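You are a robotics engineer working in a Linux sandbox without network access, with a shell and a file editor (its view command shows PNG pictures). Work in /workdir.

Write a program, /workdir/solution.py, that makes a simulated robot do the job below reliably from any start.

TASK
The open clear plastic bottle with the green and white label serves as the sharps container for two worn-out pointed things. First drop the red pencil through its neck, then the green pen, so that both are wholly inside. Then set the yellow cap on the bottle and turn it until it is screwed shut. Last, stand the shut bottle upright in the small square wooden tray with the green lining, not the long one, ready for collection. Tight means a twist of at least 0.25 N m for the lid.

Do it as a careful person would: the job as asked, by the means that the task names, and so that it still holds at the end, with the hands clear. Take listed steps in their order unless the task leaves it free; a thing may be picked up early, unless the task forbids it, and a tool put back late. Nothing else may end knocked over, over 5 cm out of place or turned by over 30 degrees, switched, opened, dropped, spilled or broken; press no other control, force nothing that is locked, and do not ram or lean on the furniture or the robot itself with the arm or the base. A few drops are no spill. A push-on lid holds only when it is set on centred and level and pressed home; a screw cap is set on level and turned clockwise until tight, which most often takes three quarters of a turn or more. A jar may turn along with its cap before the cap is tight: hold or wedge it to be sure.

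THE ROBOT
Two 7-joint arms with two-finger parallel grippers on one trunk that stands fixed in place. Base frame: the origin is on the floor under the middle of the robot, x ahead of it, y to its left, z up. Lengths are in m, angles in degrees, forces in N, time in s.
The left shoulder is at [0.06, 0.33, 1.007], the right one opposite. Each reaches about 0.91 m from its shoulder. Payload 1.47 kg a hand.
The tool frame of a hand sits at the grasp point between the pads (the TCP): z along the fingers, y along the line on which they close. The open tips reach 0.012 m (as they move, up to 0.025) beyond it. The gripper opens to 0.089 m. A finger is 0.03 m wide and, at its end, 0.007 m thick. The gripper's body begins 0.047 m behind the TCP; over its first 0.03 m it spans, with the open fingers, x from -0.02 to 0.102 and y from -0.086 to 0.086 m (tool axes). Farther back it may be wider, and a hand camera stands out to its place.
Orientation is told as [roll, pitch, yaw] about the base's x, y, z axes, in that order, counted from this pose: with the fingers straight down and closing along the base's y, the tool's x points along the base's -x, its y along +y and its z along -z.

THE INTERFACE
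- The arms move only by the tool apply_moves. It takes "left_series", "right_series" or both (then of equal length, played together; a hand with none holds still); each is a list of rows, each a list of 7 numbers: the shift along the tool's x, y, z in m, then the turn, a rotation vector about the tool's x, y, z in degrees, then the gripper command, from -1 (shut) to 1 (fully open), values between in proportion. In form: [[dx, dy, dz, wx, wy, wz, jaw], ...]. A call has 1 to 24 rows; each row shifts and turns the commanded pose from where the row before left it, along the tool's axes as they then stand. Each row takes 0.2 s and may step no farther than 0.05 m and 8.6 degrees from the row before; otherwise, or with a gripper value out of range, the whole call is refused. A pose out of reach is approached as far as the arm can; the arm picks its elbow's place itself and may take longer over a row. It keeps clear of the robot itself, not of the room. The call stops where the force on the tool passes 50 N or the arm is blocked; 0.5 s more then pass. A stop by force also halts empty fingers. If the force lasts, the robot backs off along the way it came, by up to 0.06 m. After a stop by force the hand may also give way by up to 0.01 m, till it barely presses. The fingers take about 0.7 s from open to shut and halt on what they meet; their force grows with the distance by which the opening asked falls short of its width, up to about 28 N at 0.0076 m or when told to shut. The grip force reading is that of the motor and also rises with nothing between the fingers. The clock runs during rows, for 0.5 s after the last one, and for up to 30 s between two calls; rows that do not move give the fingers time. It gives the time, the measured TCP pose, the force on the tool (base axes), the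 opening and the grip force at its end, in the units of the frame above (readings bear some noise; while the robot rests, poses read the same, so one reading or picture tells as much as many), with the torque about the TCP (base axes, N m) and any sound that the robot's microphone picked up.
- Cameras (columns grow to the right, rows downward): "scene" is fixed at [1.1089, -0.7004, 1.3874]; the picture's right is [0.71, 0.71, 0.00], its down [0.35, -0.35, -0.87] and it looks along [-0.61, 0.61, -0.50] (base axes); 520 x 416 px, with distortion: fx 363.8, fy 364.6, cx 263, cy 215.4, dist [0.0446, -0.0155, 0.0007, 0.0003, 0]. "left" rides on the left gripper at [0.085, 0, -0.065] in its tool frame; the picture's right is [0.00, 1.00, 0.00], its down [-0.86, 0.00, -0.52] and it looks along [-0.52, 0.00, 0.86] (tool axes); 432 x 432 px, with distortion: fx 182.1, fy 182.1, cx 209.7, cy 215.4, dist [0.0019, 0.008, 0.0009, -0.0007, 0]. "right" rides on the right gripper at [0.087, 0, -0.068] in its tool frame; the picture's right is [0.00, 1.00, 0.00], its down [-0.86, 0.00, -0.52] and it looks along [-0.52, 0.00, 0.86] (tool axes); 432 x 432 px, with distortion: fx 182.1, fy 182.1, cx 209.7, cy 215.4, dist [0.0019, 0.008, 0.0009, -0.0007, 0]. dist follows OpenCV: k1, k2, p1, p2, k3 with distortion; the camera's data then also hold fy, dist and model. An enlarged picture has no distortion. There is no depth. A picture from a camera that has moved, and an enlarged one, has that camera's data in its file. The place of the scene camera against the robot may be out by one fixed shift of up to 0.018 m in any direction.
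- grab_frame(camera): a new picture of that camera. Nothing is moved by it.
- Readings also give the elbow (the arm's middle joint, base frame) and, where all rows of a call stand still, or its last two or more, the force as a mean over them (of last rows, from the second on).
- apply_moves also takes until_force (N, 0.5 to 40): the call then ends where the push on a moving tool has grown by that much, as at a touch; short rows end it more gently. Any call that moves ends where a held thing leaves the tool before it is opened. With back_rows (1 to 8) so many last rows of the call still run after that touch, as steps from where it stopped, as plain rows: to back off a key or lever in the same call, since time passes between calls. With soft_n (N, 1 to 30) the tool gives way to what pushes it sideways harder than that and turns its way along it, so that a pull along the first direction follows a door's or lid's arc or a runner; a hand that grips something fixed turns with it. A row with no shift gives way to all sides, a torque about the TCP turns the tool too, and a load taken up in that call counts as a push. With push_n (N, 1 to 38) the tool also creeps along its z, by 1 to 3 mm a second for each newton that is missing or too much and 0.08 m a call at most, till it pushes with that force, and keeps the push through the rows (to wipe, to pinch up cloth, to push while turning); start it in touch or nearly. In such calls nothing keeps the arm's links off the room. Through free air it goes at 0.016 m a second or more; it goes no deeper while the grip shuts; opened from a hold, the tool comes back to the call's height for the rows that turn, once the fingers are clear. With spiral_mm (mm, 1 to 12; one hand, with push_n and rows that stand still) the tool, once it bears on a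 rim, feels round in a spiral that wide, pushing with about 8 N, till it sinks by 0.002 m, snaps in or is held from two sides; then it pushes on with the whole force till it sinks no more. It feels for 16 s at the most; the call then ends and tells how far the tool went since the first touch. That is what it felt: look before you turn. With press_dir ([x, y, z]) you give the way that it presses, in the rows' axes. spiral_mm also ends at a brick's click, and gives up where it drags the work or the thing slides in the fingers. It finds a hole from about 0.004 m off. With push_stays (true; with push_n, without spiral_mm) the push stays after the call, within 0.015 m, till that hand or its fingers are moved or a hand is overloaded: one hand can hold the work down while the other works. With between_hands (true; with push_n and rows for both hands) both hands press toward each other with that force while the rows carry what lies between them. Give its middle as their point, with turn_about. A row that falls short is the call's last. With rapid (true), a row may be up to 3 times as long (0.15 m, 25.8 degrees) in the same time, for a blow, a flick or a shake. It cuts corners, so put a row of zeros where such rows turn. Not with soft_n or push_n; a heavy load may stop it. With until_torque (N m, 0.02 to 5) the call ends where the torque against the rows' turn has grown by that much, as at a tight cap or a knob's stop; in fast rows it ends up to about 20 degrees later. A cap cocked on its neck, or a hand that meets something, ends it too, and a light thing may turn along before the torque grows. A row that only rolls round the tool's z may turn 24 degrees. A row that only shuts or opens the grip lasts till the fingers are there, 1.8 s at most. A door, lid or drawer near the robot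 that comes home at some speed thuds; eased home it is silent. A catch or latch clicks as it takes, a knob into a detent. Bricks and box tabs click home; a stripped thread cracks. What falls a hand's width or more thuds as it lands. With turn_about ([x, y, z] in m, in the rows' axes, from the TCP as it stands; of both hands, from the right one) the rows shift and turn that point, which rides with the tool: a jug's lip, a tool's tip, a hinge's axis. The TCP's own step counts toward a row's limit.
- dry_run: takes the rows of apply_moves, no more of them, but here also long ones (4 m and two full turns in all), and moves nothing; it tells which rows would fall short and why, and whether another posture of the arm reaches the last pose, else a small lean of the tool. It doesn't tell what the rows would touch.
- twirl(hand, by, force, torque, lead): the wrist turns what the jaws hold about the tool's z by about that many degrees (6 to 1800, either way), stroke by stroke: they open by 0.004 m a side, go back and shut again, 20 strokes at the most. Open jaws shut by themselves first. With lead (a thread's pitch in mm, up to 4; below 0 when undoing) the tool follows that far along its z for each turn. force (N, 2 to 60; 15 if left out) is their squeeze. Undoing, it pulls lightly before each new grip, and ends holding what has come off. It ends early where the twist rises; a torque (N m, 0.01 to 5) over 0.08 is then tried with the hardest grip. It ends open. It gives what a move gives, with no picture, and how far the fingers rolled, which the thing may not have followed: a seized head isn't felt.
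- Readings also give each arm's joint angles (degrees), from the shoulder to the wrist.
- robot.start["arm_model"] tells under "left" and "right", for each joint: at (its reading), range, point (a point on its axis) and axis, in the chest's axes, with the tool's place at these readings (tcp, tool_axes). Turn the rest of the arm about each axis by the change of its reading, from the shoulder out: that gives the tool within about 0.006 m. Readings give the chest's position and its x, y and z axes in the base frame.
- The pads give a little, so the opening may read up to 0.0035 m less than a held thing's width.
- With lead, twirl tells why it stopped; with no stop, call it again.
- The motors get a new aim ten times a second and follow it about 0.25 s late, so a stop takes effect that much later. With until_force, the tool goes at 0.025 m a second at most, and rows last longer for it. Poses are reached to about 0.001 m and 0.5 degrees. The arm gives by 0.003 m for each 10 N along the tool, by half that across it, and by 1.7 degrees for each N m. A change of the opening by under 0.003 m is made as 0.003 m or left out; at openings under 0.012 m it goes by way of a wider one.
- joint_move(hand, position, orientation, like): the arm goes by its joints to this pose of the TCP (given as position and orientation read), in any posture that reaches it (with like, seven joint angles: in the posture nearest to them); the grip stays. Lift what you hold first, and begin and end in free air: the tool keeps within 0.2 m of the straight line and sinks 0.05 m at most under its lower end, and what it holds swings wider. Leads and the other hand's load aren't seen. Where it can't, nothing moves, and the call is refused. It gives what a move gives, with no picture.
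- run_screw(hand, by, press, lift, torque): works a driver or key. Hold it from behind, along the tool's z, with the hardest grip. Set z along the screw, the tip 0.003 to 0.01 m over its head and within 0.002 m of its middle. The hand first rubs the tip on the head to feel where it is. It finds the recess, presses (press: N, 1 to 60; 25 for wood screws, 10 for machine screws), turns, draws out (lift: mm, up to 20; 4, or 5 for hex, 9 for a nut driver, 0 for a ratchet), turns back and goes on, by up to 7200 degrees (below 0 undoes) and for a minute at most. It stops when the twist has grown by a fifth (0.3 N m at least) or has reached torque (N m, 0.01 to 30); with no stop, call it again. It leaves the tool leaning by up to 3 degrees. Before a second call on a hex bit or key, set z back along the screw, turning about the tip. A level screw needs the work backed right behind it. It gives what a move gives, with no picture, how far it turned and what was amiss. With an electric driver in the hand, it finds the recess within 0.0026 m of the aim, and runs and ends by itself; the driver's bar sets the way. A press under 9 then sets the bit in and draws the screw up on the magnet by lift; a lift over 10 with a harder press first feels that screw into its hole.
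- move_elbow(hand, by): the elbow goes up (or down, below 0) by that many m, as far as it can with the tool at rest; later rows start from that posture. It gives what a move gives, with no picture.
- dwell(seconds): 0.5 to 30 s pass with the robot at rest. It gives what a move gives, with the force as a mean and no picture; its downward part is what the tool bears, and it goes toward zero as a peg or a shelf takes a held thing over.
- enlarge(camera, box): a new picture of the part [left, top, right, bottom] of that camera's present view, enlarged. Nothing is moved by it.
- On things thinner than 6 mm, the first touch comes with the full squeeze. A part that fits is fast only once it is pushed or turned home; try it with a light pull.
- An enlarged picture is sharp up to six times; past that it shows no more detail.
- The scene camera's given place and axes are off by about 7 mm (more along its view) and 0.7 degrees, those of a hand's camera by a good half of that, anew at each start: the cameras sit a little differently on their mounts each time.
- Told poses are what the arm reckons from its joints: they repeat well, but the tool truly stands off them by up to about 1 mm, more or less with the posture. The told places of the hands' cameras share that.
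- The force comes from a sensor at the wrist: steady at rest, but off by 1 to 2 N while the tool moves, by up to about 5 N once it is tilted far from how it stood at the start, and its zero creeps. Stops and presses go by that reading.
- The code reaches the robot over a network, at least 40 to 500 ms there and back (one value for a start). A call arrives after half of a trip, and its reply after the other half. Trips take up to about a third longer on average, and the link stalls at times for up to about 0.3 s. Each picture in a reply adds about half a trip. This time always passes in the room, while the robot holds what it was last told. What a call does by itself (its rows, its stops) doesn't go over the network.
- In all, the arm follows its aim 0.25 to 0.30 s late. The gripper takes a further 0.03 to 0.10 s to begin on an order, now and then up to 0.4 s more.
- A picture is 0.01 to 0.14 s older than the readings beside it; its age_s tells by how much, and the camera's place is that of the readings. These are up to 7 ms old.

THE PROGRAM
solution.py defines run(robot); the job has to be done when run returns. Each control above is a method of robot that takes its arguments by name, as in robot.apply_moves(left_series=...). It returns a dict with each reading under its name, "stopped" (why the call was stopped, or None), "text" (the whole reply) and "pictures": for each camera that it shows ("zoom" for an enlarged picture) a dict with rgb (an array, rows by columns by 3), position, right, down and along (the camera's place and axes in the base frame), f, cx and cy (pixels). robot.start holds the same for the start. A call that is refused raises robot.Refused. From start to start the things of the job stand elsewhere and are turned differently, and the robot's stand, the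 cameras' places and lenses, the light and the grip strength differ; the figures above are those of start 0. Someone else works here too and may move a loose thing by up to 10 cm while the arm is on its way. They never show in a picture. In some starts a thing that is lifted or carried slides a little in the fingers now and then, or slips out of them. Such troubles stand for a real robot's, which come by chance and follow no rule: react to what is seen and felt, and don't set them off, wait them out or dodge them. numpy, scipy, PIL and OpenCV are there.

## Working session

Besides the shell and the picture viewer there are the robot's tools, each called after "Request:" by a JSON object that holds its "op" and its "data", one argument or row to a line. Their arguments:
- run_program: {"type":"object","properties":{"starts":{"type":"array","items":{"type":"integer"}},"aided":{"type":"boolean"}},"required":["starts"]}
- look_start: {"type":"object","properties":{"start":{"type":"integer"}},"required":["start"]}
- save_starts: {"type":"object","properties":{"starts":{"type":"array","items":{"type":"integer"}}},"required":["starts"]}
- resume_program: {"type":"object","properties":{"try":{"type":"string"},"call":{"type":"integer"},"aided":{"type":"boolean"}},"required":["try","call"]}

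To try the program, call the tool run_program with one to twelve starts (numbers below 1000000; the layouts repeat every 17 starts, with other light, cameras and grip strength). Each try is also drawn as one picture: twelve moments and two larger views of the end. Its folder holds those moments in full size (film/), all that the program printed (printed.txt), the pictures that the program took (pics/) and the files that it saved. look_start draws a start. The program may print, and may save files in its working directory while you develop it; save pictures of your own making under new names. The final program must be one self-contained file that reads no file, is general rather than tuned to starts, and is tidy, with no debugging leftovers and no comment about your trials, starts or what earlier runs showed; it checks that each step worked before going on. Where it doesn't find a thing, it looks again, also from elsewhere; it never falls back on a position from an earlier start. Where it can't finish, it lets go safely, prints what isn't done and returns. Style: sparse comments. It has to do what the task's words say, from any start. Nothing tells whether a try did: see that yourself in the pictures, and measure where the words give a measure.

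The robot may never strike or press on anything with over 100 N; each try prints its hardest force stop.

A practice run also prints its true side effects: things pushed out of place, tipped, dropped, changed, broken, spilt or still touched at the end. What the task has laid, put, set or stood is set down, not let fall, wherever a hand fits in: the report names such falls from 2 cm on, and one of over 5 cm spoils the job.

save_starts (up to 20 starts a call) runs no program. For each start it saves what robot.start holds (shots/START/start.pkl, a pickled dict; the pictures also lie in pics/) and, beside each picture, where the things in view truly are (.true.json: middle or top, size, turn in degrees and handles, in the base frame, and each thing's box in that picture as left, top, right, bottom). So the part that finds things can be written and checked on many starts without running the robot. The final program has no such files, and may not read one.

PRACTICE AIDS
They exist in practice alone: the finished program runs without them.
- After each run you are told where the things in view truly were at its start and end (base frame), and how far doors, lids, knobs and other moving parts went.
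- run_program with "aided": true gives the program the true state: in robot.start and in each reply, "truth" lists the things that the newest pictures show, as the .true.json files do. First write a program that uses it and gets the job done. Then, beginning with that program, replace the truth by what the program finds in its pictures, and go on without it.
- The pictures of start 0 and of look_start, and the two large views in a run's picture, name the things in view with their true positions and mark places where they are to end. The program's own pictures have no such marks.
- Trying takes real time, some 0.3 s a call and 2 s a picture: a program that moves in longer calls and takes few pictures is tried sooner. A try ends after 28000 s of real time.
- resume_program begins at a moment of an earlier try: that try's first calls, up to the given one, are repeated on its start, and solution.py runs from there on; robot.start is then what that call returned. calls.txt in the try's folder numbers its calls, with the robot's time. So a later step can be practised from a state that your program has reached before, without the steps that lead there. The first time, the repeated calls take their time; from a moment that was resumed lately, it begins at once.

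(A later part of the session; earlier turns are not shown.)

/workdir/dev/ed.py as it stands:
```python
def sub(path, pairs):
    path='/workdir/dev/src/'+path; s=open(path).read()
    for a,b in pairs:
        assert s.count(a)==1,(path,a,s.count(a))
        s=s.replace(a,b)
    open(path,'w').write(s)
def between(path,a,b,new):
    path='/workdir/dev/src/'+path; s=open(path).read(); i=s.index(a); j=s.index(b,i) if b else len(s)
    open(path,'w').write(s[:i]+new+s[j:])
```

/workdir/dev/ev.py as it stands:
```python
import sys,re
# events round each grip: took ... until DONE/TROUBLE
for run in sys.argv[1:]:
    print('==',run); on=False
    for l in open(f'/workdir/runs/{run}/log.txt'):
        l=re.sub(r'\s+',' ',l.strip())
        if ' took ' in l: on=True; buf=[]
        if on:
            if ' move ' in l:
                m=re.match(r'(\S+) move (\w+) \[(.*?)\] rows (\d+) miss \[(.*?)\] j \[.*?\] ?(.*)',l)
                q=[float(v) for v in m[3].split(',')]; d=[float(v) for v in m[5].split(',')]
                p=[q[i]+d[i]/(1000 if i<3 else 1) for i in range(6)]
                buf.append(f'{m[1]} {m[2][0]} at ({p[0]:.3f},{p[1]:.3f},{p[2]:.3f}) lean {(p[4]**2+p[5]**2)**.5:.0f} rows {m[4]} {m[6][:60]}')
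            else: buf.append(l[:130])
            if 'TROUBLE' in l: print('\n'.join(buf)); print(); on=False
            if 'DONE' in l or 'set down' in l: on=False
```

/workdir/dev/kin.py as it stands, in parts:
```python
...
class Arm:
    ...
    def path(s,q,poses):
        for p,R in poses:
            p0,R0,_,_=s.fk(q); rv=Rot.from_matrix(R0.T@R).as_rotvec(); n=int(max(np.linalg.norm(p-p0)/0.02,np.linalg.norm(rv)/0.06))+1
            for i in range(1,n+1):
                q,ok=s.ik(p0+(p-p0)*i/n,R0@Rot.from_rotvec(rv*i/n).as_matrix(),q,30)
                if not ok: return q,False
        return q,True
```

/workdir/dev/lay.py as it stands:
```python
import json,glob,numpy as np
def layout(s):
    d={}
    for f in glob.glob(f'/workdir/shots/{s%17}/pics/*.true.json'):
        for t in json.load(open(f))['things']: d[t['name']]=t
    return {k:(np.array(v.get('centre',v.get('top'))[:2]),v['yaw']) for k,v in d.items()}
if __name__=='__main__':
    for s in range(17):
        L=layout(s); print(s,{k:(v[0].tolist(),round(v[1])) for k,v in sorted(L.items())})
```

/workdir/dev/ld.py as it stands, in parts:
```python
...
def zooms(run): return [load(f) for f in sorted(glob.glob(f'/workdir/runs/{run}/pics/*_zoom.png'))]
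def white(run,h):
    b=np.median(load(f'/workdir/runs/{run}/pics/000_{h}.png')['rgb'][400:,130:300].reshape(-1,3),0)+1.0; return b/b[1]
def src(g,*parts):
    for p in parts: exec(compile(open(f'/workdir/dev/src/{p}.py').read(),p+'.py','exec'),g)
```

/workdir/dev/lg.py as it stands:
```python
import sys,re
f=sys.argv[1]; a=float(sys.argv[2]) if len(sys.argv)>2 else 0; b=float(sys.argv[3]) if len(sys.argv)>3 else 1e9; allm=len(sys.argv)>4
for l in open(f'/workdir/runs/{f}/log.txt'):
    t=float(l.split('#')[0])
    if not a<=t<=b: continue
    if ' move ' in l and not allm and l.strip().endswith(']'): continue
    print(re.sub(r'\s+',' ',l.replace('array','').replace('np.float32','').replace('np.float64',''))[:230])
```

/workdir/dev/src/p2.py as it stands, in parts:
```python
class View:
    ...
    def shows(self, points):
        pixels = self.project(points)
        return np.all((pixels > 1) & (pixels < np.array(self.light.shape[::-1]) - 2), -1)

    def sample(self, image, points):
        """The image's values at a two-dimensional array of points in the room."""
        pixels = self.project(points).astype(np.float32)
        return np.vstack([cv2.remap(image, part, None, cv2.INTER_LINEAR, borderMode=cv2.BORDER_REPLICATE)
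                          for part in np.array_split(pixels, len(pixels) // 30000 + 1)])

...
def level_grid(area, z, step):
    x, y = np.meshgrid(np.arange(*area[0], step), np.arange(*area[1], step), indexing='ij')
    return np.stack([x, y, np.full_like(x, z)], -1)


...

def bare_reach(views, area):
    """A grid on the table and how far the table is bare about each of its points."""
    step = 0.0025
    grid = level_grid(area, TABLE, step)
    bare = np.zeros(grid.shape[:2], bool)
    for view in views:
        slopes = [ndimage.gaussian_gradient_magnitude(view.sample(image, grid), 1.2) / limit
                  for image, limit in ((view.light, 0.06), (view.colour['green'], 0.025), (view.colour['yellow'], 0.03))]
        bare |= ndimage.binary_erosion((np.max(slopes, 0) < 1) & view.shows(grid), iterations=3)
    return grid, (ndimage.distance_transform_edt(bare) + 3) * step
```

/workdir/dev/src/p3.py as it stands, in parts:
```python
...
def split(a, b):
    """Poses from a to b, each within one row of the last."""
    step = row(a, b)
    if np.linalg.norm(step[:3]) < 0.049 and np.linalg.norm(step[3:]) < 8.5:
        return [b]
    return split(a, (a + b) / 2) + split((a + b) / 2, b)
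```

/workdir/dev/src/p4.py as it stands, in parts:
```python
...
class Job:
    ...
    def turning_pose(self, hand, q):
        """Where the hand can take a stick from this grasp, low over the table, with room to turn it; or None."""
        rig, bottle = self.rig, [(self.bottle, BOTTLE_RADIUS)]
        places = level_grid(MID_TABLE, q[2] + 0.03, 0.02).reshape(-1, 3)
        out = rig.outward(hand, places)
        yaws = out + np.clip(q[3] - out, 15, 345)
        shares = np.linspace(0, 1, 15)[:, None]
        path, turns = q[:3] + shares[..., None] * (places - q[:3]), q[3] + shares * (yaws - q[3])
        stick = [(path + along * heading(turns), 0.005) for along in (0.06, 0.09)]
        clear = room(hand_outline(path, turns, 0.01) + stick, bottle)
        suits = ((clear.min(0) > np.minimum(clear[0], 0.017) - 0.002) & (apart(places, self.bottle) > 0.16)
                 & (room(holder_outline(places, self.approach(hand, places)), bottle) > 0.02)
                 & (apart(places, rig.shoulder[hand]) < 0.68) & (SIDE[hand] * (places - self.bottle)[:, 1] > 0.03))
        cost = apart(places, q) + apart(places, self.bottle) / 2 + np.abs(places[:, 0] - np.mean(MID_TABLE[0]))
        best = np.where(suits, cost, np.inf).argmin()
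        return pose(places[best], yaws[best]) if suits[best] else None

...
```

```bash
cd /workdir; python3 dev/lay.py 2>&1 | head -40; cat runs/01[2-5]_*/printed.txt | sed 's/[0-9]\+/N/g' | sort | uniq -c | sort -rn | cut -c1-200; python3 dev/ev.py 015_start24 | cut -c1-200
```

```text
0 {'pen': ([0.603, -0.491], 164), 'pencil': ([0.446, -0.298], 65), 'water bottle': ([0.489, 0.134], 25), 'weighing tray': ([0.626, 0.301], -93)}
1 {'pen': ([0.456, -0.443], 57), 'pencil': ([0.637, 0.022], -85), 'water bottle': ([0.522, -0.064], 29), 'weighing tray': ([0.476, 0.345], 178)}
2 {'pen': ([0.615, -0.325], 104), 'pencil': ([0.618, 0.032], -151), 'water bottle': ([0.636, -0.135], -13), 'weighing tray': ([0.586, 0.314], 156)}
3 {'pen': ([0.511, -0.358], 167), 'pencil': ([0.453, -0.109], 94), 'water bottle': ([0.671, 0.021], -32), 'weighing tray': ([0.622, 0.256], 2)}
4 {'pen': ([0.523, -0.178], 100), 'pencil': ([0.636, -0.103], 36), 'water bottle': ([0.536, 0.136], 36), 'weighing tray': ([0.521, 0.304], 10)}
5 {'pen': ([0.595, -0.5], -135), 'pencil': ([0.564, -0.176], 108), 'water bottle': ([0.636, -0.034], 36), 'weighing tray': ([0.583, 0.226], 31)}
6 {'pen': ([0.712, -0.195], -85), 'pencil': ([0.586, -0.14], 79), 'water bottle': ([0.624, 0.058], -41), 'weighing tray': ([0.785, 0.108], -79)}
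7 {'pen': ([0.573, -0.432], -51), 'pencil': ([0.65, -0.119], 100), 'water bottle': ([0.524, 0.022], -62), 'weighing tray': ([0.581, 0.299], 8)}
8 {'pen': ([0.581, -0.126], -173), 'pencil': ([0.534, -0.012], 57), 'water bottle': ([0.68, -0.008], -171), 'weighing tray': ([0.572, 0.337], 30)}
9 {'pen': ([0.53, -0.091], -178), 'pencil': ([0.549, -0.186], -129), 'water bottle': ([0.575, 0.104], 174), 'weighing tray': ([0.546, 0.302], -109)}
10 {'pen': ([0.524, -0.321], -17), 'pencil': ([0.668, -0.166], 86), 'water bottle': ([0.551, -0.07], 99), 'weighing tray': ([0.64, 0.351], 76)}
11 {'pen': ([0.658, -0.509], 14), 'pencil': ([0.634, -0.031], 91), 'water bottle': ([0.563, -0.049], 59), 'weighing tray': ([0.639, 0.199], 94)}
12 {'pen': ([0.723, -0.114], 86), 'pencil': ([0.601, -0.116], -105), 'water bottle': ([0.612, 0.02], -101), 'weighing tray': ([0.705, 0.202], -175)}
13 {'pen': ([0.659, -0.353], -37), 'pencil': ([0.514, -0.29], -77), 'water bottle': ([0.613, -0.138], -178), 'weighing tray': ([0.595, 0.368], 167)}
14 {'pen': ([0.623, -0.323], -102), 'pencil': ([0.553, -0.075], -108), 'water bottle': ([0.732, 0.171], 126), 'weighing tray': ([0.651, 0.315], 118)}
15 {'pen': ([0.623, -0.297], -44), 'pencil': ([0.631, -0.108], 12), 'water bottle': ([0.646, 0.097], -17), 'weighing tray': ([0.552, 0.428], 121)}
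16 {'pen': ([0.546, -0.123], 51), 'pencil': ([0.684, -0.268], 76), 'water bottle': ([0.598, 0.025], 36), 'weighing tray': ([0.621, 0.209], -105)}
     13 Could not drop the pencil in: the pencil was not found.
     10 Could not drop the pencil in: the right arm could not reach its place.
      9 Could not stand the bottle in the tray: the tray was no longer where it had been seen.
      7 Could not drop the pencil in: stopped in row N (right hand): the held thing left the tool.
      6 Could not screw the cap on: the bottle was no longer where it had been seen.
      6 Could not drop the pencil in: the bottle was no longer where it had been seen.
      6 Could not drop the pen in: the pen was not found.
      6 Could not drop the pen in: stopped in row N (right hand): the held thing left the tool.
      5 Could not drop the pen in: the pen is not in the fingers.
      4 Not done: drop the pencil in, drop the pen in, screw the cap on, stand the bottle in the tray.
      2 Not done: stand the bottle in the tray.
      2 Could not stand the bottle in the tray: the tray has been moved.
      2 Could not drop the pencil in: the pencil was no longer where it had been seen.
      2 Could not drop the pen in: the pen was no longer where it had been seen.
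      1 Not done: screw the cap on, stand the bottle in the tray.
      1 Not done: drop the pen in, screw the cap on, stand the bottle in the tray.
      1 Could not stand the bottle in the tray: the bottle did not come down at the height of its place.
      1 Could not screw the cap on: stopped in row N (left hand): the held thing left the tool.
      1 Could not drop the pencil in: the pencil is not in the fingers.
      1 Could not drop the pen in: the pen was not seen in the fingers.
== 015_start24
94.6#53 took pen 0.0124 [-0.0004 0.0001 0. -0.1264 0.1403 -0.0175] [0.2, 0.2, 0.1]
96.3#54 r at (0.590,-0.400,0.806) lean 0 rows 4 stopped in row 4 (right hand): the held thing left the tool;
96.3#54 TROUBLE drop the pen in stopped in row 4 (right hand): the held thing left the tool

151.0#83 took pen 0.0124 [ 0.0001 0.0002 -0.0007 -0.125 -0.0864 0.4388] [0.0, -0.3, 0.1]
153.2#84 r at (0.589,-0.401,0.806) lean 0 rows 3 
155.1#85 roll right 91 -0.1
158.7#86 r at (0.590,-0.400,0.906) lean 90 rows 13 
161.6#87 r at (0.510,-0.121,0.904) lean 89 rows 13 stopped in row 11 (right hand): the held thing left the tool
161.6#87 l at (0.395,0.040,1.102) lean 46 rows 13 stopped in row 11 (right hand): the held thing left the tool
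161.6#87 TROUBLE drop the pen in stopped in row 11 (right hand): the held thing left the tool
```

```bash
cd /workdir; cat dev/ld.py; cat dev/lay.py; ls shots | tr '\n' ' '; cat dev/mont.py
```

```text
import json,glob,cv2,numpy as np,sys,os
sys.path.insert(0,'/workdir/dev')
from lay import layout
np.set_printoptions(precision=3,suppress=True,linewidth=200)
def load(f):
    j=json.load(open(f[:-4]+'.json')); j={k:(np.array(v) if isinstance(v,list) else v) for k,v in j.items()}
    j['rgb']=cv2.imread(f)[:,:,::-1].copy(); j['file']=f; return j
def zooms(run): return [load(f) for f in sorted(glob.glob(f'/workdir/runs/{run}/pics/*_zoom.png'))]
def white(run,h):
    b=np.median(load(f'/workdir/runs/{run}/pics/000_{h}.png')['rgb'][400:,130:300].reshape(-1,3),0)+1.0; return b/b[1]
def src(g,*parts):
    for p in parts: exec(compile(open(f'/workdir/dev/src/{p}.py').read(),p+'.py','exec'),g)
import json,glob,numpy as np
def layout(s):
    d={}
    for f in glob.glob(f'/workdir/shots/{s%17}/pics/*.true.json'):
        for t in json.load(open(f))['things']: d[t['name']]=t
    return {k:(np.array(v.get('centre',v.get('top'))[:2]),v['yaw']) for k,v in d.items()}
if __name__=='__main__':
    for s in range(17):
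        L=layout(s); print(s,{k:(v[0].tolist(),round(v[1])) for k,v in sorted(L.items())})
0 1 10 11 12 13 14 15 16 2 3 4 5 6 7 8 9 import sys, cv2, numpy as np, glob, os
def mont(files, out, cols=3, size=432, gamma=1.0):
    ims=[]
    for f in files:
        im = cv2.imread(f) if isinstance(f,str) else f
        s=size/max(im.shape[:2]); im=cv2.resize(im,None,fx=s,fy=s,interpolation=cv2.INTER_AREA if s<1 else cv2.INTER_CUBIC)
        if gamma!=1: im=(255*(im/255.)**gamma).astype(np.uint8)
        t=np.zeros((size,size,3),np.uint8); t[:im.shape[0],:im.shape[1]]=im[:size,:size]
        if isinstance(f,str): cv2.putText(t,os.path.basename(f)[:-4],(3,14),0,0.45,(0,255,255),1)
        ims.append(t)
    while len(ims)%cols: ims.append(np.zeros_like(ims[0]))
    cv2.imwrite(out,np.vstack([np.hstack(ims[i:i+cols]) for i in range(0,len(ims),cols)]))
if __name__=='__main__':
    mont(sys.argv[4:], '/workdir/pics/m.png', int(sys.argv[1]), int(sys.argv[2]), float(sys.argv[3]))
```

```bash
cd /workdir; cat > dev/edge.py <<'E'
from ld import *
from mont import mont
g={}; src(g,'p1','p2')
import re
runs={}
for d in sorted(glob.glob('/workdir/runs/01[2-5]_*')): runs[int(d.split('start')[1])%17]=os.path.basename(d)
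for d in sorted(glob.glob('/workdir/runs/0[01][019]_*')): runs.setdefault(int(d.split('start')[1])%17,os.path.basename(d))
ims=[]
for k in sorted(runs):
    z=zooms(runs[k])[:8]
    if len(z)<8: print('few',k); continue
    grid=g['level_grid']([(0.25,1.0),(-0.75,0.75)],0.75,0.0035)
    out=np.zeros(grid.shape,np.float32); n=np.zeros(grid.shape[:2])
    for p in z[::-1]:
        v=g['View'](p,np.zeros(6),np.ones(3)); s=v.shows(grid)
        im=np.stack([v.sample(p['rgb'][...,c].astype(np.float32),grid) for c in (2,1,0)],-1)
        out[s]=im[s]
    out=(255*(out/255)**0.7).astype(np.uint8)
    for x in (0.4,0.5,0.6,0.7): out[int((x-0.25)/0.0035),::6]=(0,0,255)
    out=np.ascontiguousarray(out[::-1,::-1]); cv2.putText(out,str(k),(3,14),0,0.5,(0,255,255),1); ims.append(out)
while len(ims)%3: ims.append(ims[0]*0)
cv2.imwrite('/workdir/pics/m.png',np.vstack([np.hstack(ims[i:i+3]) for i in range(0,len(ims),3)])); print(runs)
E
cd dev; python3 edge.py
```

```text
{7: '015_start58', 11: '015_start62', 12: '013_start46', 1: '012_start35', 8: '015_start59', 9: '013_start43', 10: '013_start44', 13: '015_start64', 14: '015_start65', 15: '013_start49', 16: '013_start50', 0: '014_start51', 2: '014_start53', 3: '013_start54', 4: '014_start55', 5: '015_start56', 6: '015_start57'}
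```

View /workdir/pics/m.png

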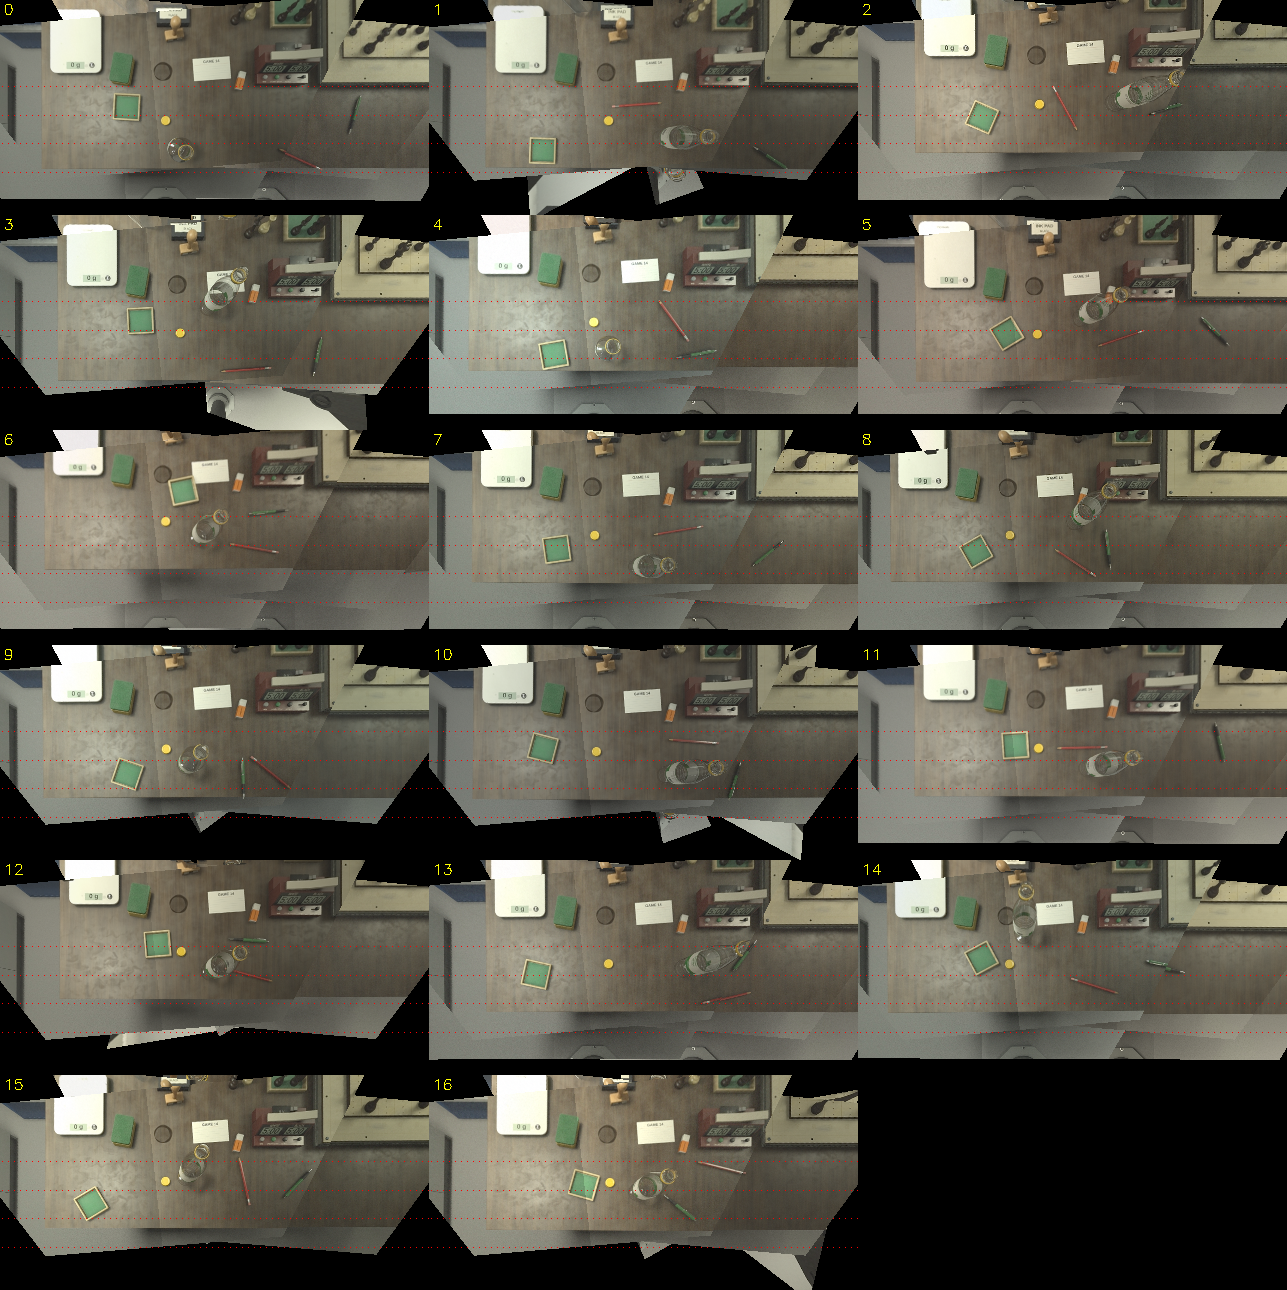

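```bash
cd /workdir; grep -l "screw the cap on: stopped" runs/01[2-5]_*/printed.txt; for r in 015_start56 015_start58; do echo == $r; cat runs/$r/printed.txt | cut -c1-150| uniq -c; python3 dev/lg.py $r | grep -A60 "DONE drop the pen in" | grep -v "^.* move " | cut -c1-190 | head -64; done
```

```text
runs/014_start51/printed.txt
== 015_start56
      1 Could not drop the pencil in: stopped in row 6 (right hand): the held thing left the tool.
      1 Could not drop the pen in: stopped in row 13 (right hand): the held thing left the tool.
      1 Could not stand the bottle in the tray: the tray has been moved.
      1 Could not stand the bottle in the tray: the bottle did not come down at the height of its place.
      4 Could not stand the bottle in the tray: the tray was no longer where it had been seen.
      1 Not done: stand the bottle in the tray.
255.0#163 DONE drop the pen in 
267.2#175 survey [0.6443 0.0108 0.9475] (([0.2787, 0.2507, 0.2548, 0.2556]), (1.0954475104808807), (0.21238896399736407)) 
267.2#175 relocate [0.6443 0.0108 0.9475] [ 0.585 -0. 0.75 ] 216 
277.2#179 near left bottle 0.012 [0.6427 0.0106 0.9475] (([0.3129]), (0.37545583248138426), (0.0)) 0.8222222222222222 0.000940005194247231 
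281.9#183 took neck 0.0261 [-0.0004 -0. 0.0001 0.0465 0.2209 -0.2215] [-0.7, 0.0, 0.0] 
286.3#185 set down 0.0013496383882590822 0.0267 [-0.0002 -0.0005 0.0013 -0.0535 0.2105 -0.2403] [-0.2, -0.5, 0.3] 
288.5#188 near left bottle 0.012 [ 0.584 -0.0044 0.9475] (([0.3415]), (0.4098305940628051), (0.0)) 0.8666666666666667 0.000971916482179172 
307.8#195 near left bottle 0.012 [ 0.5853 -0.0052 0.9475] (([0.3971]), (0.4765260457992553), (0.0)) 0.9555555555555556 0.000854596615411623 
310.7#198 near left bottle 0.012 [ 0.5849 -0.0052 0.9475] (([0.4052]), (0.4862399697303772), (0.0)) 0.9333333333333333 0.000605458208744517 
312.9#201 near left bottle 0.012 [ 0.5857 -0.0054 0.9475] (([0.3995]), (0.4794383525848389), (0.0)) 0.9111111111111111 0.0008801165571270914 
317.2#204 hold 0.0591 [0.5, -0.9, 0.5] 
317.2#204 cap yaws [(48, 14, -6), (58, 14, -17), (78, 14, -33), (88, 14, -36), (98, 14, -34), (108, 16, -27), (118, 18, -17), (128, 18, -5), (138, 18, 8), (148, 18, 12), (158, 17, 7), (168, 
326.2#208 near left bottle 0.012 [ 0.5878 -0.004 0.9475] (([0.4397]), (0.5276588916778564), (0.0)) 0.9333333333333333 -3.285336232557765e-06 
329.4#211 near left cap 0.012 [0.5804 0.1188 0.75 ] (([0.5212]), (0.6254912137985229), (0.0)) 0.9777777777777777 0.0006382947136465015 
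330.9#213 near left cap 0.012 [0.5804 0.1196 0.75 ] (([0.5119]), (0.6142441749572753), (0.0)) 1.0 0.0005716433421858008 
335.6#217 took cap 0.0315 [-0.0005 0.0002 0.0002 0.0256 0.0076 -0.1412] [-0.7, 0.0, -0.2] 
335.6#218 held cap [0.0007 0.0006 0.0277] 1.0 0.00028806615985758286 [0.0002 0.0005 0.0277] 
340.9#220 seated 0.006599999999999939 [ 0.0004 -0.0004 -0.0146] [-0.9, -0.1, 0.5] 
346.3#221 turn [ 0.5869 -0.0045 0.9826 107.9998 -0.0333 -0.2211] 0.0081 [-1.3, -1.4, 2.9] [-0.13, 0.1, 0.04] 0.0312 
351.7#222 turn [ 0.5872 -0.0046 0.9815 -11.7001 0.0776 -0.1182] 0.0092 [-2.6, -0.1, 4.8] [0.03, -0.02, 0.03] 0.0312 
353.0#223 turn [ 0.5869 -0.0045 0.9814 -21.3 -0.0363 -0.0932] 0.0093 [-1.5, 0.0, 0.9] [-0.03, -0.08, -0.18] 0.0312 stopped in row 3 (left hand): the torque grew by the amount 
353.7#224 turn [ 0.5871 -0.0044 0.9814 -23.7 -0.0402 -0.0916] 0.0093 [-0.6, -0.3, 0.0] [-0.01, -0.11, 0.21] 0.0312 
354.5#225 turn [ 0.5872 -0.0045 0.9814 -27.0001 0.0437 -0.1345] 0.0093 [-0.8, -0.5, -0.3] [0.0, -0.15, 0.26] 0.0312 
358.6#227 roll left -230 0.1 
360.4#229 turn [ 0.5873 -0.0046 0.9814 200.4 0.0349 -0.0937] 0.0093 [-0.5, -0.6, -0.2] [0.03, -0.11, 0.3] 0.0312 
361.2#230 turn [ 0.5873 -0.0047 0.9813 197.7 0.0304 -0.0953] 0.0094 [-0.7, -0.2, -0.6] [-0.01, -0.13, 0.34] 0.0312 
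361.9#231 turn [ 0.5874 -0.0047 0.9813 194.7 0.0254 -0.0967] 0.0094 [-0.7, -0.2, -0.1] [-0.02, -0.1, 0.41] 0.0312 
371.0#236 DONE screw the cap on 
374.7#239 near left tray 0.012 [0.5827 0.2252 0.755 ] (([0.5119]), (0.6142441749572753), (0.0)) 1.0 0.0007512944080919285 
376.8#241 near left bottle 0.012 [ 0.5871 -0.0046 0.9475] (([0.4159]), (0.4991261243820191), (0.0)) 0.8666666666666667 0.0009341915052438834 
383.0#245 took neck 0.0312 [-0.0004 0.0003 0.0007 -0.1788 -0.073 -0.1147] [-0.6, -0.1, -0.3] 
388.5#247 set down 0.0006496383882589373 0.0312 [-0.0003 -0.0009 0.0006 0.3109 -0.1546 -0.059 ] [-0.7, -0.1, 0.1] 
390.9#250 near left bottle 0.012 [0.5769 0.2275 0.9475] (([0.476]), (0.5712311267852783), (0.0)) 0.7555555555555555 0.002362079915770355 
390.9#251 TROUBLE stand the bottle in the tray the tray has been moved 
413.1#272 survey [0.5863 0.2238 0.9475] (([0.375 , 0. , 0.3763, 0. , 0.3605, 0. ]), (1.1870537400245667), (0.17755479812622066)) 
421.4#275 near left tray 0.012 [0.5832 0.2245 0.755 ] (([0.375 , 0. , 0.3763, 0. , 0.3605, 0. ]), (1.1870537400245667), (0.17755479812622066)) 0.6458333333333334 0.0004042245231473015 
423.3#277 near left bottle 0.012 [0.5804 0.2246 0.9475] (([0.4629]), (0.5555059790611265), (0.0)) 0.8666666666666667 0.001566392696397196 
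427.9#281 took neck 0.0309 [-0.0002 0.0001 0.0004 -0.1025 -0.1416 -0.1942] [-0.8, -0.3, 2.0] 
432.0#283 set down -0.004350361611741067 0.0309 [-0.0004 -0.0003 -0.0044 -0.0605 0.1347 0.1608] [-0.7, -0.2, 0.1] 
432.0#283 TROUBLE stand the bottle in the tray the bottle did not come down at the height of its place 
454.3#309 survey [0.5854 0.2288 0.9475] (([0.3629, 0. , 0.3626, 0. , 0.3718, 0. , 0.4397, 0. ]), (1.6249690771102907), (0.17456238269805907)) 
461.2#312 near left tray 0.012 None (([0.3629, 0. , 0.3626, 0. , 0.3718, 0. , 0.4397, 0. ]), (1.6249690771102907), (0.17456238269805907)) 0 0 
461.2#313 near left tray 0.028 None (([0.3629, 0. , 0.3626, 0. , 0.3718, 0. , 0.4397, 0. ]), (1.6249690771102907), (0.17456238269805907)) 0 0 
461.2#313 TROUBLE stand the bottle in the tray the tray was no longer where it had been seen 
476.5#328 survey [0.5872 0.2272 0.9475] (([0.3685, 0. , 0.3676, 0. ]), (0.8098355174064635), (0.18747997283935547)) 
487.1#332 near left tray 0.012 None (([0.3685, 0. , 0.3676, 0. ]), (0.8098355174064635), (0.18747997283935547)) 0 0 
487.1#333 near left tray 0.028 None (([0.3685, 0. , 0.3676, 0. ]), (0.8098355174064635), (0.18747997283935547)) 0 0 
487.1#333 TROUBLE stand the bottle in the tray the tray was no longer where it had been seen 
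503.9#353 survey [0.5818 0.227 0.9475] (([0.3537, 0. , 0.3733, 0. , 0.3776, 0. ]), (1.180068951845169), (0.1852666854858398)) 
513.0#356 near left tray 0.012 None (([0.3537, 0. , 0.3733, 0. , 0.3776, 0. ]), (1.180068951845169), (0.1852666854858398)) 0 0 
513.0#357 near left tray 0.028 None (([0.3537, 0. , 0.3733, 0. , 0.3776, 0. ]), (1.180068951845169), (0.1852666854858398)) 0 0 
513.0#357 TROUBLE stand the bottle in the tray the tray was no longer where it had been seen 
534.8#382 survey [0.5855 0.2256 0.9475] (([0.373 , 0. , 0.3574, 0. , 0.3793, 0. , 0.4345, 0. ]), (1.6310896992683412), (0.17290685176849363)) 
541.4#385 near left tray 0.012 None (([0.373 , 0. , 0.3574, 0. , 0.3793, 0. , 0.4345, 0. ]), (1.6310896992683412), (0.17290685176849363)) 0 0 
541.4#386 near left tray 0.028 None (([0.373 , 0. , 0.3574, 0. , 0.3793, 0. , 0.4345, 0. ]), (1.6310896992683412), (0.17290685176849363)) 0 0 
541.4#386 TROUBLE stand the bottle in the tray the tray was no longer where it had been seen 
== 015_start58
      2 Could not drop the pen in: the pen is not in the fingers.
      1 Could not stand the bottle in the tray: the tray has been moved.
      5 Could not stand the bottle in the tray: the tray was no longer where it had been seen.
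      1 Not done: stand the bottle in the tray.
241.3#128 DONE drop the pen in 
251.1#132 near left bottle 0.012 [0.5236 0.0233 0.9475] (([0.3995]), (0.4793901085853576), (0.0)) 0.9555555555555556 0.0003433462638604443 
255.1#135 near left bottle 0.012 [0.5235 0.0234 0.9475] (([0.3915]), (0.46977853775024414), (0.0)) 0.9333333333333333 0.0003115248473674367 
258.3#138 near left bottle 0.012 [0.5239 0.0232 0.9475] (([0.389]), (0.46678308248519895), (0.0)) 0.9555555555555556 0.00042993904455655246 
264.1#141 hold 0.0612 [0.1, 0.0, 0.3] 
264.1#141 cap yaws [(44, 15, 23), (54, 14, 22), (64, 13, 23), (74, 13, 27), (84, 14, 34), (94, 14, 43), (104, 14, 55), (114, 14, 67), (124, 16, 63), (134, 16, 61), (144, 16, 60), (154, 14, 6
276.7#146 near left bottle 0.012 [0.5242 0.0242 0.9475] (([0.4323]), (0.5187480926513671), (0.0)) 0.9777777777777777 0.0002808154383181641 
281.2#149 near left cap 0.012 [0.6303 0.1707 0.75 ] (([0.5098]), (0.611715245246887), (0.0)) 0.9555555555555556 0.000619016080427239 
283.4#151 near left cap 0.012 [0.6305 0.171 0.75 ] (([0.4738]), (0.5685289263725282), (0.0)) 1.0 0.0006629698102639277 
289.8#155 took cap 0.0315 [ 0.0006 -0.0006 0.0006 -0.0003 -0.0795 -0.4167] [0.7, 0.5, 0.6] 
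289.8#156 held cap [0.0002 0.0011 0.0281] 1.0 0.00036780231857987995 [0.0009 0. 0.0281] 
295.5#158 seated 0.00029999999999996696 [-0.0006 0.0007 -0.0083] [0.3, 0.4, 0.9] 
301.7#159 turn [ 0.522 0.0223 0.9843 304.0005 0.3605 0.002 ] 0.0068 [1.1, 0.6, 0.6] [-0.12, 0.02, -0.02] 0.0312 stopped in row 3 (left hand): it sank and bears again, or is 
301.7#159 spiral 0.006800000000000028 [-0.0014 -0.0014 -0.0148] stopped in row 3 (left hand): it sank and bears again, or is held from two sides; the commanded pose is now the measured one 
307.3#160 turn [ 0.5225 0.0221 0.9825 184.3005 0.1769 0.3142] 0.0086 [0.8, 0.5, 4.8] [-0.02, 0.17, 0.03] 0.0312 
313.1#161 turn [ 0.5218 0.0224 0.9812 63.899 0.4454 0.2272] 0.0099 [0.5, -0.2, 3.2] [0.0, 0.11, 0.02] 0.0312 
314.6#162 turn [ 0.5216 0.022 0.9811 54.3991 0.4537 0.2901] 0.01 [0.6, 0.6, 1.4] [0.0, 0.13, -0.2] 0.0312 stopped in row 4 (left hand): the torque grew by the amount 
315.7#163 turn [ 0.522 0.0221 0.9811 52.1987 0.5435 0.2112] 0.01 [0.9, -0.1, 0.1] [-0.06, 0.08, 0.2] 0.0312 
316.8#164 turn [ 0.5221 0.0221 0.9811 48.8987 0.5548 0.1796] 0.01 [0.6, 0.0, 0.5] [0.0, 0.05, 0.25] 0.0312 
317.9#165 turn [ 0.5221 0.022 0.981 45.9991 0.4912 0.2207] 0.0101 [0.7, 0.2, 0.2] [-0.03, 0.06, 0.31] 0.0312 
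319.0#166 turn [ 0.5222 0.0221 0.981 42.7993 0.4294 0.125 ] 0.0101 [0.6, 0.4, 0.1] [-0.11, 0.06, 0.37] 0.0312 
330.1#171 DONE screw the cap on 
335.5#174 near left tray 0.012 [0.5807 0.3011 0.755 ] (([0.4738]), (0.5685289263725282), (0.0)) 1.0 0.000830241306289456 
339.5#176 near left bottle 0.012 [0.5226 0.0252 0.9475] (([0.4255]), (0.5106380939483642), (0.0)) 0.9111111111111111 0.0012022062250097625 
346.1#180 took neck 0.0309 [-0.0001 -0.0002 -0.0003 0.0469 0.0938 -0.4035] [0.3, 0.3, 0.6] 
352.9#182 set down -0.00015036161174108564 0.0309 [ 0.0005 0.0002 -0.0002 -0.1418 -0.1252 -0.1891] [0.1, 0.2, 0.9] 
355.9#185 near left bottle 0.012 [0.5787 0.3033 0.9475] (([0.4917]), (0.5900869846343992), (0.0)) 0.8222222222222222 0.0018261450433080587 
355.9#186 TROUBLE stand the bottle in the tray the tray has been moved 
384.0#207 survey [0.5818 0.3056 0.9475] (([0.3308, 0. , 0.2728, 0. , 0. , 0. ]), (0.6697623193264008), (0.193332302570343)) 
395.2#210 near left tray 0.012 None (([0.3308, 0. , 0.2728, 0. , 0. , 0. ]), (0.6697623193264008), (0.193332302570343)) 0 0 
395.2#211 near left tray 0.028 None (([0.3308, 0. , 0.2728, 0. , 0. , 0. ]), (0.6697623193264008), (0.193332302570343)) 0 0 
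395.2#211 TROUBLE stand the bottle in the tray the tray was no longer where it had been seen 
424.6#236 survey [0.5819 0.3054 0.9475] (([0.3356, 0. , 0.2454, 0. , 0. , 0. , 0.3685, 0. ]), (1.0232637703418732), (0.19222581982612608)) 
434.6#239 near left tray 0.012 None (([0.3356, 0. , 0.2454, 0. , 0. , 0. , 0.3685, 0. ]), (1.0232637703418732), (0.19222581982612608)) 0 0 
434.6#240 near left tray 0.028 None (([0.3356, 0. , 0.2454, 0. , 0. , 0. , 0.3685, 0. ]), (1.0232637703418732), (0.19222581982612608)) 0 0 
434.6#240 TROUBLE stand the bottle in the tray the tray was no longer where it had been seen 
453.9#255 survey [0.5833 0.3083 0.9475] (([0.3583, 0. , 0.2434, 0. ]), (0.673380622267723), (0.20462536811828613)) 
467.2#259 near left tray 0.012 None (([0.3583, 0. , 0.2434, 0. ]), (0.673380622267723), (0.20462536811828613)) 0 0 
467.2#260 near left tray 0.028 None (([0.3583, 0. , 0.2434, 0. ]), (0.673380622267723), (0.20462536811828613)) 0 0 
467.2#260 TROUBLE stand the bottle in the tray the tray was no longer where it had been seen 
491.4#280 survey [0.5828 0.3059 0.9475] (([0.3293, 0. , 0.2792, 0. , 0. , 0. ]), (0.6743808805942535), (0.18266876935958865)) 
502.3#283 near left tray 0.012 None (([0.3293, 0. , 0.2792, 0. , 0. , 0. ]), (0.6743808805942535), (0.18266876935958865)) 0 0 
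502.3#284 near left tray 0.028 None (([0.3293, 0. , 0.2792, 0. , 0. , 0. ]), (0.6743808805942535), (0.18266876935958865)) 0 0 
502.3#284 TROUBLE stand the bottle in the tray the tray was no longer where it had been seen 
532.6#309 survey [0.5821 0.3046 0.9475] (([0.3441, 0. , 0.2649, 0. , 0. , 0. , 0.3792, 0. ]), (1.0640508532524109), (0.19378631114959716)) 
541.9#312 near left tray 0.012 None (([0.3441, 0. , 0.2649, 0. , 0. , 0. , 0.3792, 0. ]), (1.0640508532524109), (0.19378631114959716)) 0 0 
541.9#313 near left tray 0.028 None (([0.3441, 0. , 0.2649, 0. , 0. , 0. , 0.3792, 0. ]), (1.0640508532524109), (0.19378631114959716)) 0 0 
541.9#313 TROUBLE stand the bottle in the tray the tray was no longer where it had been seen 
```

```bash
cd /workdir; python3 dev/lg.py 014_start51 | grep -A40 "DONE drop the pen in" | cut -c1-190 | head -44; cat runs/014_start51/printed.txt
```

```text
119.4#67 DONE drop the pen in 
132.3#78 survey [0.4898 0.132 0.9475] (([0.2182, 0. , 0.2435, 0. ]), (0.5103436350822448), (0.15859569311141963)) 
132.3#78 relocate [0.4898 0.132 0.9475] [0.53 0.06 0.75] 736 
144.0#82 near left bottle 0.012 [0.4894 0.1342 0.9475] (([0.3608]), (0.4329370737075806), (0.0)) 0.9111111111111111 0.0010892793765586637 
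149.2#86 took neck 0.0273 [ 0.0002 0. -0.0004 0.0594 -0.3144 -0.1463] [-0.3, -0.1, -0.2] 
150.8#87 move left [0.527, 0.062, 0.995, 150.11, 10.404, -5.98] rows 7 miss [-17.2, 30.1, 1.3, 0.1, -0.1, 0.2] j [-8, -2, 35, 118, 2, 52, -4] stopped in row 5 (left hand): the held thing lef
150.8#87 TROUBLE screw the cap on stopped in row 5 (left hand): the held thing left the tool 
171.3#107 survey [0.4779 0.1407 0.9475] (([0.2368, 0. , 0.2499, 0. , 0.3185, 0. ]), (0.8688918411731721), (0.17384210228919983)) 
183.3#122 survey [0.478 0.1405 0.9475] (([0.2458, 0. , 0.237 , 0. , 0.3061, 0. ]), (0.8501332879066468), (0.16120528802275658)) 
183.3#122 relocate [0.478 0.1405 0.9475] [0.48 0.07 0.75] 836 
192.9#125 near left bottle 0.012 [0.4818 0.1412 0.9475] (([0.2784]), (0.3341121554374695), (0.0)) 0.8666666666666667 0.0012088983470907918 
198.2#129 took neck 0.0268 [0.0002 0.0005 0.0002 0.0067 0.0714 0.3052] [-0.3, 0.1, -0.1] 
202.9#131 move left [0.477, 0.072, 0.958, 148.225, 10.201, -6.319] rows 10 miss [0.1, -0.6, 5.2, 0.1, 0.1, 0.2] j [0, -4, 31, 126, 3, 46, -2] stopped in row 10 (left hand): the force on the 
202.9#131 set down 0.00024963838825909235 0.0268 [ 0.0001 -0.0006 0.0002 0.0965 0.1141 0.1849] [0.2, 0.2, 0.1] 
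205.5#134 near left bottle 0.012 [0.4802 0.0687 0.9475] (([0.3931]), (0.4716600179672241), (0.0)) 0.7777777777777778 0.0011272412200233073 
224.2#141 near left bottle 0.012 [0.4791 0.0685 0.9475] (([0.398]), (0.4776592969894409), (0.0)) 0.9333333333333333 0.00048116112882450247 
227.5#144 near left bottle 0.012 [0.4794 0.0682 0.9475] (([0.4051]), (0.486162257194519), (0.0)) 0.9111111111111111 0.0005400691164882456 
230.2#147 near left bottle 0.012 [0.4791 0.0681 0.9475] (([0.4003]), (0.4803359270095825), (0.0)) 0.8888888888888888 0.0005685251181102791 
235.1#150 hold 0.0607 [-0.7, -0.3, 0.6] 
235.1#150 cap yaws [(43, 16, -19), (53, 16, -21), (63, 15, -19), (73, 14, -14), (83, 14, -5), (93, 14, 6), (103, 14, 18), (113, 14, 26), (123, 14, 21), (133, 14, 18), (143, 16, 17), (153, 18
244.2#154 near left bottle 0.012 [0.4804 0.0691 0.9475] (([0.4552]), (0.5462467074394226), (0.0)) 0.8666666666666667 0.00047110394702951845 
248.2#157 near left cap 0.012 [0.5807 0.1701 0.75 ] (([0.5254]), (0.6304379224777221), (0.0)) 1.0 0.000769025046466818 
250.0#159 near left cap 0.012 [0.5806 0.1694 0.75 ] (([0.5311]), (0.637358808517456), (0.0)) 1.0 0.000831585055524651 
255.2#163 took cap 0.0312 [-0.0001 -0.0006 0.0003 0.0017 -0.3561 -0.0565] [0.0, 0.0, -0.3] 
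255.2#164 held cap [0.0004 0.0006 0.0278] 1.0 0.0006576651928770999 [ 0.0006 -0.0003 0.0278] 
260.3#166 move left [0.48, 0.069, 0.98, 222.699, 0.0, 0.0] rows 10 miss [-0.1, 1.0, 10.8, -0.1, -0.0, -0.1] j [-10, 5, 43, 109, -4, 68, 77] stopped in row 7 (left hand): the force on the too
260.3#166 seated 0.00019999999999997797 [-0.0001 0.001 -0.0082] [-0.3, 0.3, 0.6] 
265.8#167 turn [ 0.4786 0.0676 0.9845 222.7 -0.1356 0.147 ] 0.0063 [0.2, 0.1, 0.6] [0.04, -0.05, 0.0] 0.0312 stopped in row 3 (left hand): it sank and bears again, or is 
265.8#167 spiral 0.006299999999999972 [-0.0012 -0.0016 -0.0143] stopped in row 3 (left hand): it sank and bears again, or is held from two sides; the commanded pose is now the measured one 
271.3#168 turn [ 0.4789 0.0683 0.9829 102.799 0.3236 0.3812] 0.0079 [0.0, 1.7, 4.4] [0.11, -0.18, 0.04] 0.0312 
276.8#169 turn [ 0.4787 0.0677 0.9815 -17.1997 0.2502 0.1319] 0.0093 [0.6, 1.4, 3.4] [0.1, -0.04, 0.02] 0.0312 
281.4#171 roll left -230 0.4 
283.8#173 turn [ 0.4781 0.0674 0.9797 204.4997 -0.2569 0.3225] 0.0111 [-1.0, 0.9, 0.8] [0.03, 0.03, -0.15] 0.0312 stopped in row 4 (left hand): the torque grew by the amount 
284.7#174 turn [ 0.4786 0.0675 0.9797 202.2997 -0.2064 0.2396] 0.0111 [-0.2, -0.1, -0.2] [0.03, -0.05, 0.17] 0.0312 
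285.6#175 turn [ 0.4786 0.0675 0.9797 199.1997 -0.1931 0.2504] 0.0111 [0.1, -0.2, 0.0] [0.04, 0.01, 0.24] 0.0312 
286.5#176 turn [ 0.4786 0.0676 0.9796 196.5997 -0.1815 0.2589] 0.0112 [-0.2, -0.1, -0.2] [0.03, -0.03, 0.28] 0.0312 
287.4#177 turn [ 0.4786 0.0676 0.9796 193.5997 -0.1677 0.2681] 0.0112 [-0.2, -0.1, -0.3] [0.02, -0.04, 0.33] 0.0312 
288.3#178 turn [ 0.4786 0.0677 0.9796 190.7997 -0.1732 0.3742] 0.0112 [0.0, 0.0, 0.0] [0.01, -0.02, 0.38] 0.0312 
298.4#183 DONE screw the cap on 
302.4#186 near left tray 0.012 [0.6276 0.3009 0.755 ] (([0.5311]), (0.637358808517456), (0.0)) 1.0 0.0010210513043973268 
305.0#188 near left bottle 0.012 [0.4807 0.0693 0.9475] (([0.4514]), (0.5417002916336059), (0.0)) 0.9777777777777777 0.00136564574693403 
Could not screw the cap on: stopped in row 5 (left hand): the held thing left the tool.
```

```bash
cd /workdir/dev; cp src/p4.py p4_v4.py; cp src/p2.py p2_v4.py; python3 - <<'E'
from ed import *
sub('p2.py',[('''def bare_reach(views, area):
    """A grid on the table and how far the table is bare about each of its points."""
    step = 0.0025
    grid = level_grid(area, TABLE, step)
    bare = np.zeros(grid.shape[:2], bool)
    for view in views:
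        slopes = [ndimage.gaussian_gradient_magnitude(view.sample(image, grid), 1.2) / limit
                  for image, limit in ((view.light, 0.06), (view.colour['green'], 0.025), (view.colour['yellow'], 0.03))]
        bare |= ndimage.binary_erosion((np.max(slopes, 0) < 1) & view.shows(grid), iterations=3)
    return grid, (ndimage.distance_transform_edt(bare) + 3) * step
''','''def shades(view, grid):
    """Brightness and colours on a grid, scaled so that on the bare table they change by under 1 a step."""
    return [view.sample(image, grid) / limit
            for image, limit in ((view.light, 0.06), (view.colour['green'], 0.025), (view.colour['yellow'], 0.03))]


def front_edge(views):
    """How far ahead the table begins."""
    grid = level_grid([(0.33, 0.6), (-0.45, 0.45)], TABLE, 0.0025)
    change = 0
    for view in views:
        slope = np.linalg.norm([ndimage.gaussian_filter(shade, 2, order=(1, 0)) for shade in shades(view, grid)], axis=0)
        change += (np.minimum(slope, 0.4) * view.shows(grid)).mean(1)
    front_edge.dbg = change  #dbg
    return grid[change.argmax(), 0, 0]


def bare_reach(views, area):
    """A grid on the table and how far the table is bare about each of its points."""
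    step = 0.0025
    grid = level_grid(area, TABLE, step)
    bare = np.zeros(grid.shape[:2], bool)
    for view in views:
        slope = np.max([ndimage.gaussian_gradient_magnitude(shade, 1.2) for shade in shades(view, grid)], 0)
        bare |= ndimage.binary_erosion((slope < 1) & view.shows(grid), iterations=3)
    return grid, (ndimage.distance_transform_edt(bare) + 3) * step
''')])
E
cat > t10.py <<'E'
from ld import *
g={}; src(g,'p1','p2')
import time
def pano(run,n=4):
    z=zooms(run)[:2*n]; out=[]
    for i in range(n):
        a,b=z[2*i],z[2*i+1]; h=('left','right')[i%2]
        out.append(g['View'](dict(a,rgb=np.hstack([a['rgb'],b['rgb']])),np.zeros(6),white(run,h)))
    return out
if __name__=='__main__':
  for d in sorted(glob.glob('/workdir/runs/01[45]_*')+glob.glob('/workdir/runs/013_*')+glob.glob('/workdir/runs/012_*'),key=lambda d:int(d.split('start')[1])%17):
    run=os.path.basename(d); v=pano(run); t=time.time(); e=g['front_edge'](v); c=g['front_edge'].dbg; i=c.argmax(); rest=c.copy(); rest[max(i-8,0):i+8]=0
    print(run,int(d.split('start')[1])%17,round(e,3),round(c.max(),2),round(rest.max(),2),round(0.33+0.0025*rest.argmax(),3),round(time.time()-t,2))
E
python3 t10.py
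```

```text
014_start51 0 0.415 0.93 0.64 0.582 0.03
013_start51 0 0.415 0.44 0.37 0.445 0.04
012_start35 1 0.418 0.48 0.35 0.503 0.03
014_start53 2 0.468 1.25 0.54 0.442 0.04
013_start53 2 0.47 0.64 0.48 0.59 0.04
013_start54 3 0.578 0.38 0.34 0.415 0.03
014_start55 4 0.463 1.16 0.76 0.522 0.04
013_start55 4 0.463 0.86 0.63 0.522 0.04
015_start56 5 0.418 0.95 0.73 0.585 0.03
015_start57 6 0.513 1.3 0.69 0.58 0.04
015_start58 7 0.465 1.25 0.72 0.552 0.03
014_start24 7 0.465 1.25 0.73 0.552 0.03
015_start24 7 0.468 1.25 0.73 0.552 0.04
012_start24 7 0.463 0.78 0.44 0.44 0.03
015_start59 8 0.465 1.25 0.54 0.535 0.04
014_start42 8 0.465 1.25 0.55 0.532 0.04
013_start42 8 0.465 0.64 0.32 0.588 0.03
013_start43 9 0.463 0.73 0.56 0.578 0.04
013_start44 10 0.463 0.77 0.41 0.44 0.04
015_start62 11 0.47 1.26 0.65 0.588 0.04
014_start28 11 0.47 1.26 0.66 0.588 0.04
012_start28 11 0.47 1.28 0.71 0.588 0.04
013_start46 12 0.518 0.75 0.4 0.585 0.04
012_start29 12 0.52 1.31 0.57 0.585 0.03
015_start64 13 0.468 1.25 0.54 0.445 0.04
013_start47 13 0.463 0.66 0.39 0.588 0.03
015_start65 14 0.465 1.25 0.48 0.575 0.04
013_start48 14 0.468 0.64 0.3 0.445 0.03
013_start49 15 0.47 0.69 0.42 0.578 0.04
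013_start50 16 0.46 0.73 0.45 0.572 0.04
```

```bash
cd /workdir/dev; python3 - <<'E'
from ed import *
sub('p2.py',[('''        slope = np.linalg.norm([ndimage.gaussian_filter(shade, 2, order=(1, 0)) for shade in shades(view, grid)], axis=0)
        change += (np.minimum(slope, 0.4) * view.shows(grid)).mean(1)
    front_edge.dbg = change  #dbg
    return grid[change.argmax(), 0, 0]
''','''        slopes = [ndimage.gaussian_filter(shade, 2, order=(1, 0)) for shade in shades(view, grid)]
        change += (np.clip(slopes, -0.25, 0.25) * view.shows(grid)).mean(2)
    front_edge.dbg = np.linalg.norm(change, axis=0)  #dbg
    return grid[np.linalg.norm(change, axis=0).argmax(), 0, 0]
''')])
E
sed -i "s/v=pano(run);/v=pano(run,2 if run[:3] in ('012','013') and run not in ('012_start28','012_start29') else 4);/" t10.py; python3 t10.py
```

```text
014_start51 0 0.413 0.73 0.26 0.578 0.03
013_start51 0 0.413 0.25 0.16 0.575 0.02
012_start35 1 0.415 0.29 0.12 0.575 0.02
014_start53 2 0.47 0.91 0.23 0.4 0.04
013_start53 2 0.47 0.47 0.23 0.445 0.02
013_start54 3 0.415 0.24 0.11 0.57 0.02
014_start55 4 0.463 0.78 0.27 0.55 0.04
013_start55 4 0.463 0.37 0.23 0.44 0.02
015_start56 5 0.418 0.73 0.2 0.378 0.04
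015_start57 6 0.513 0.96 0.22 0.422 0.03
015_start58 7 0.463 1.08 0.21 0.538 0.04
014_start24 7 0.468 1.01 0.24 0.392 0.04
015_start24 7 0.468 1.01 0.23 0.395 0.03
012_start24 7 0.468 0.53 0.23 0.445 0.02
015_start59 8 0.465 0.95 0.24 0.398 0.04
014_start42 8 0.465 1.02 0.23 0.395 0.03
013_start42 8 0.463 0.53 0.23 0.44 0.02
013_start43 9 0.468 0.48 0.23 0.442 0.02
013_start44 10 0.463 0.45 0.22 0.44 0.02
015_start62 11 0.47 0.99 0.23 0.398 0.03
014_start28 11 0.47 1.04 0.24 0.408 0.03
012_start28 11 0.47 1.09 0.44 0.448 0.04
013_start46 12 0.518 0.5 0.2 0.44 0.02
012_start29 12 0.518 0.91 0.24 0.488 0.03
015_start64 13 0.468 0.9 0.23 0.402 0.03
013_start47 13 0.46 0.4 0.22 0.438 0.02
015_start65 14 0.465 1.02 0.24 0.4 0.03
013_start48 14 0.468 0.49 0.24 0.445 0.02
013_start49 15 0.468 0.53 0.24 0.438 0.02
013_start50 16 0.458 0.55 0.22 0.435 0.02
```

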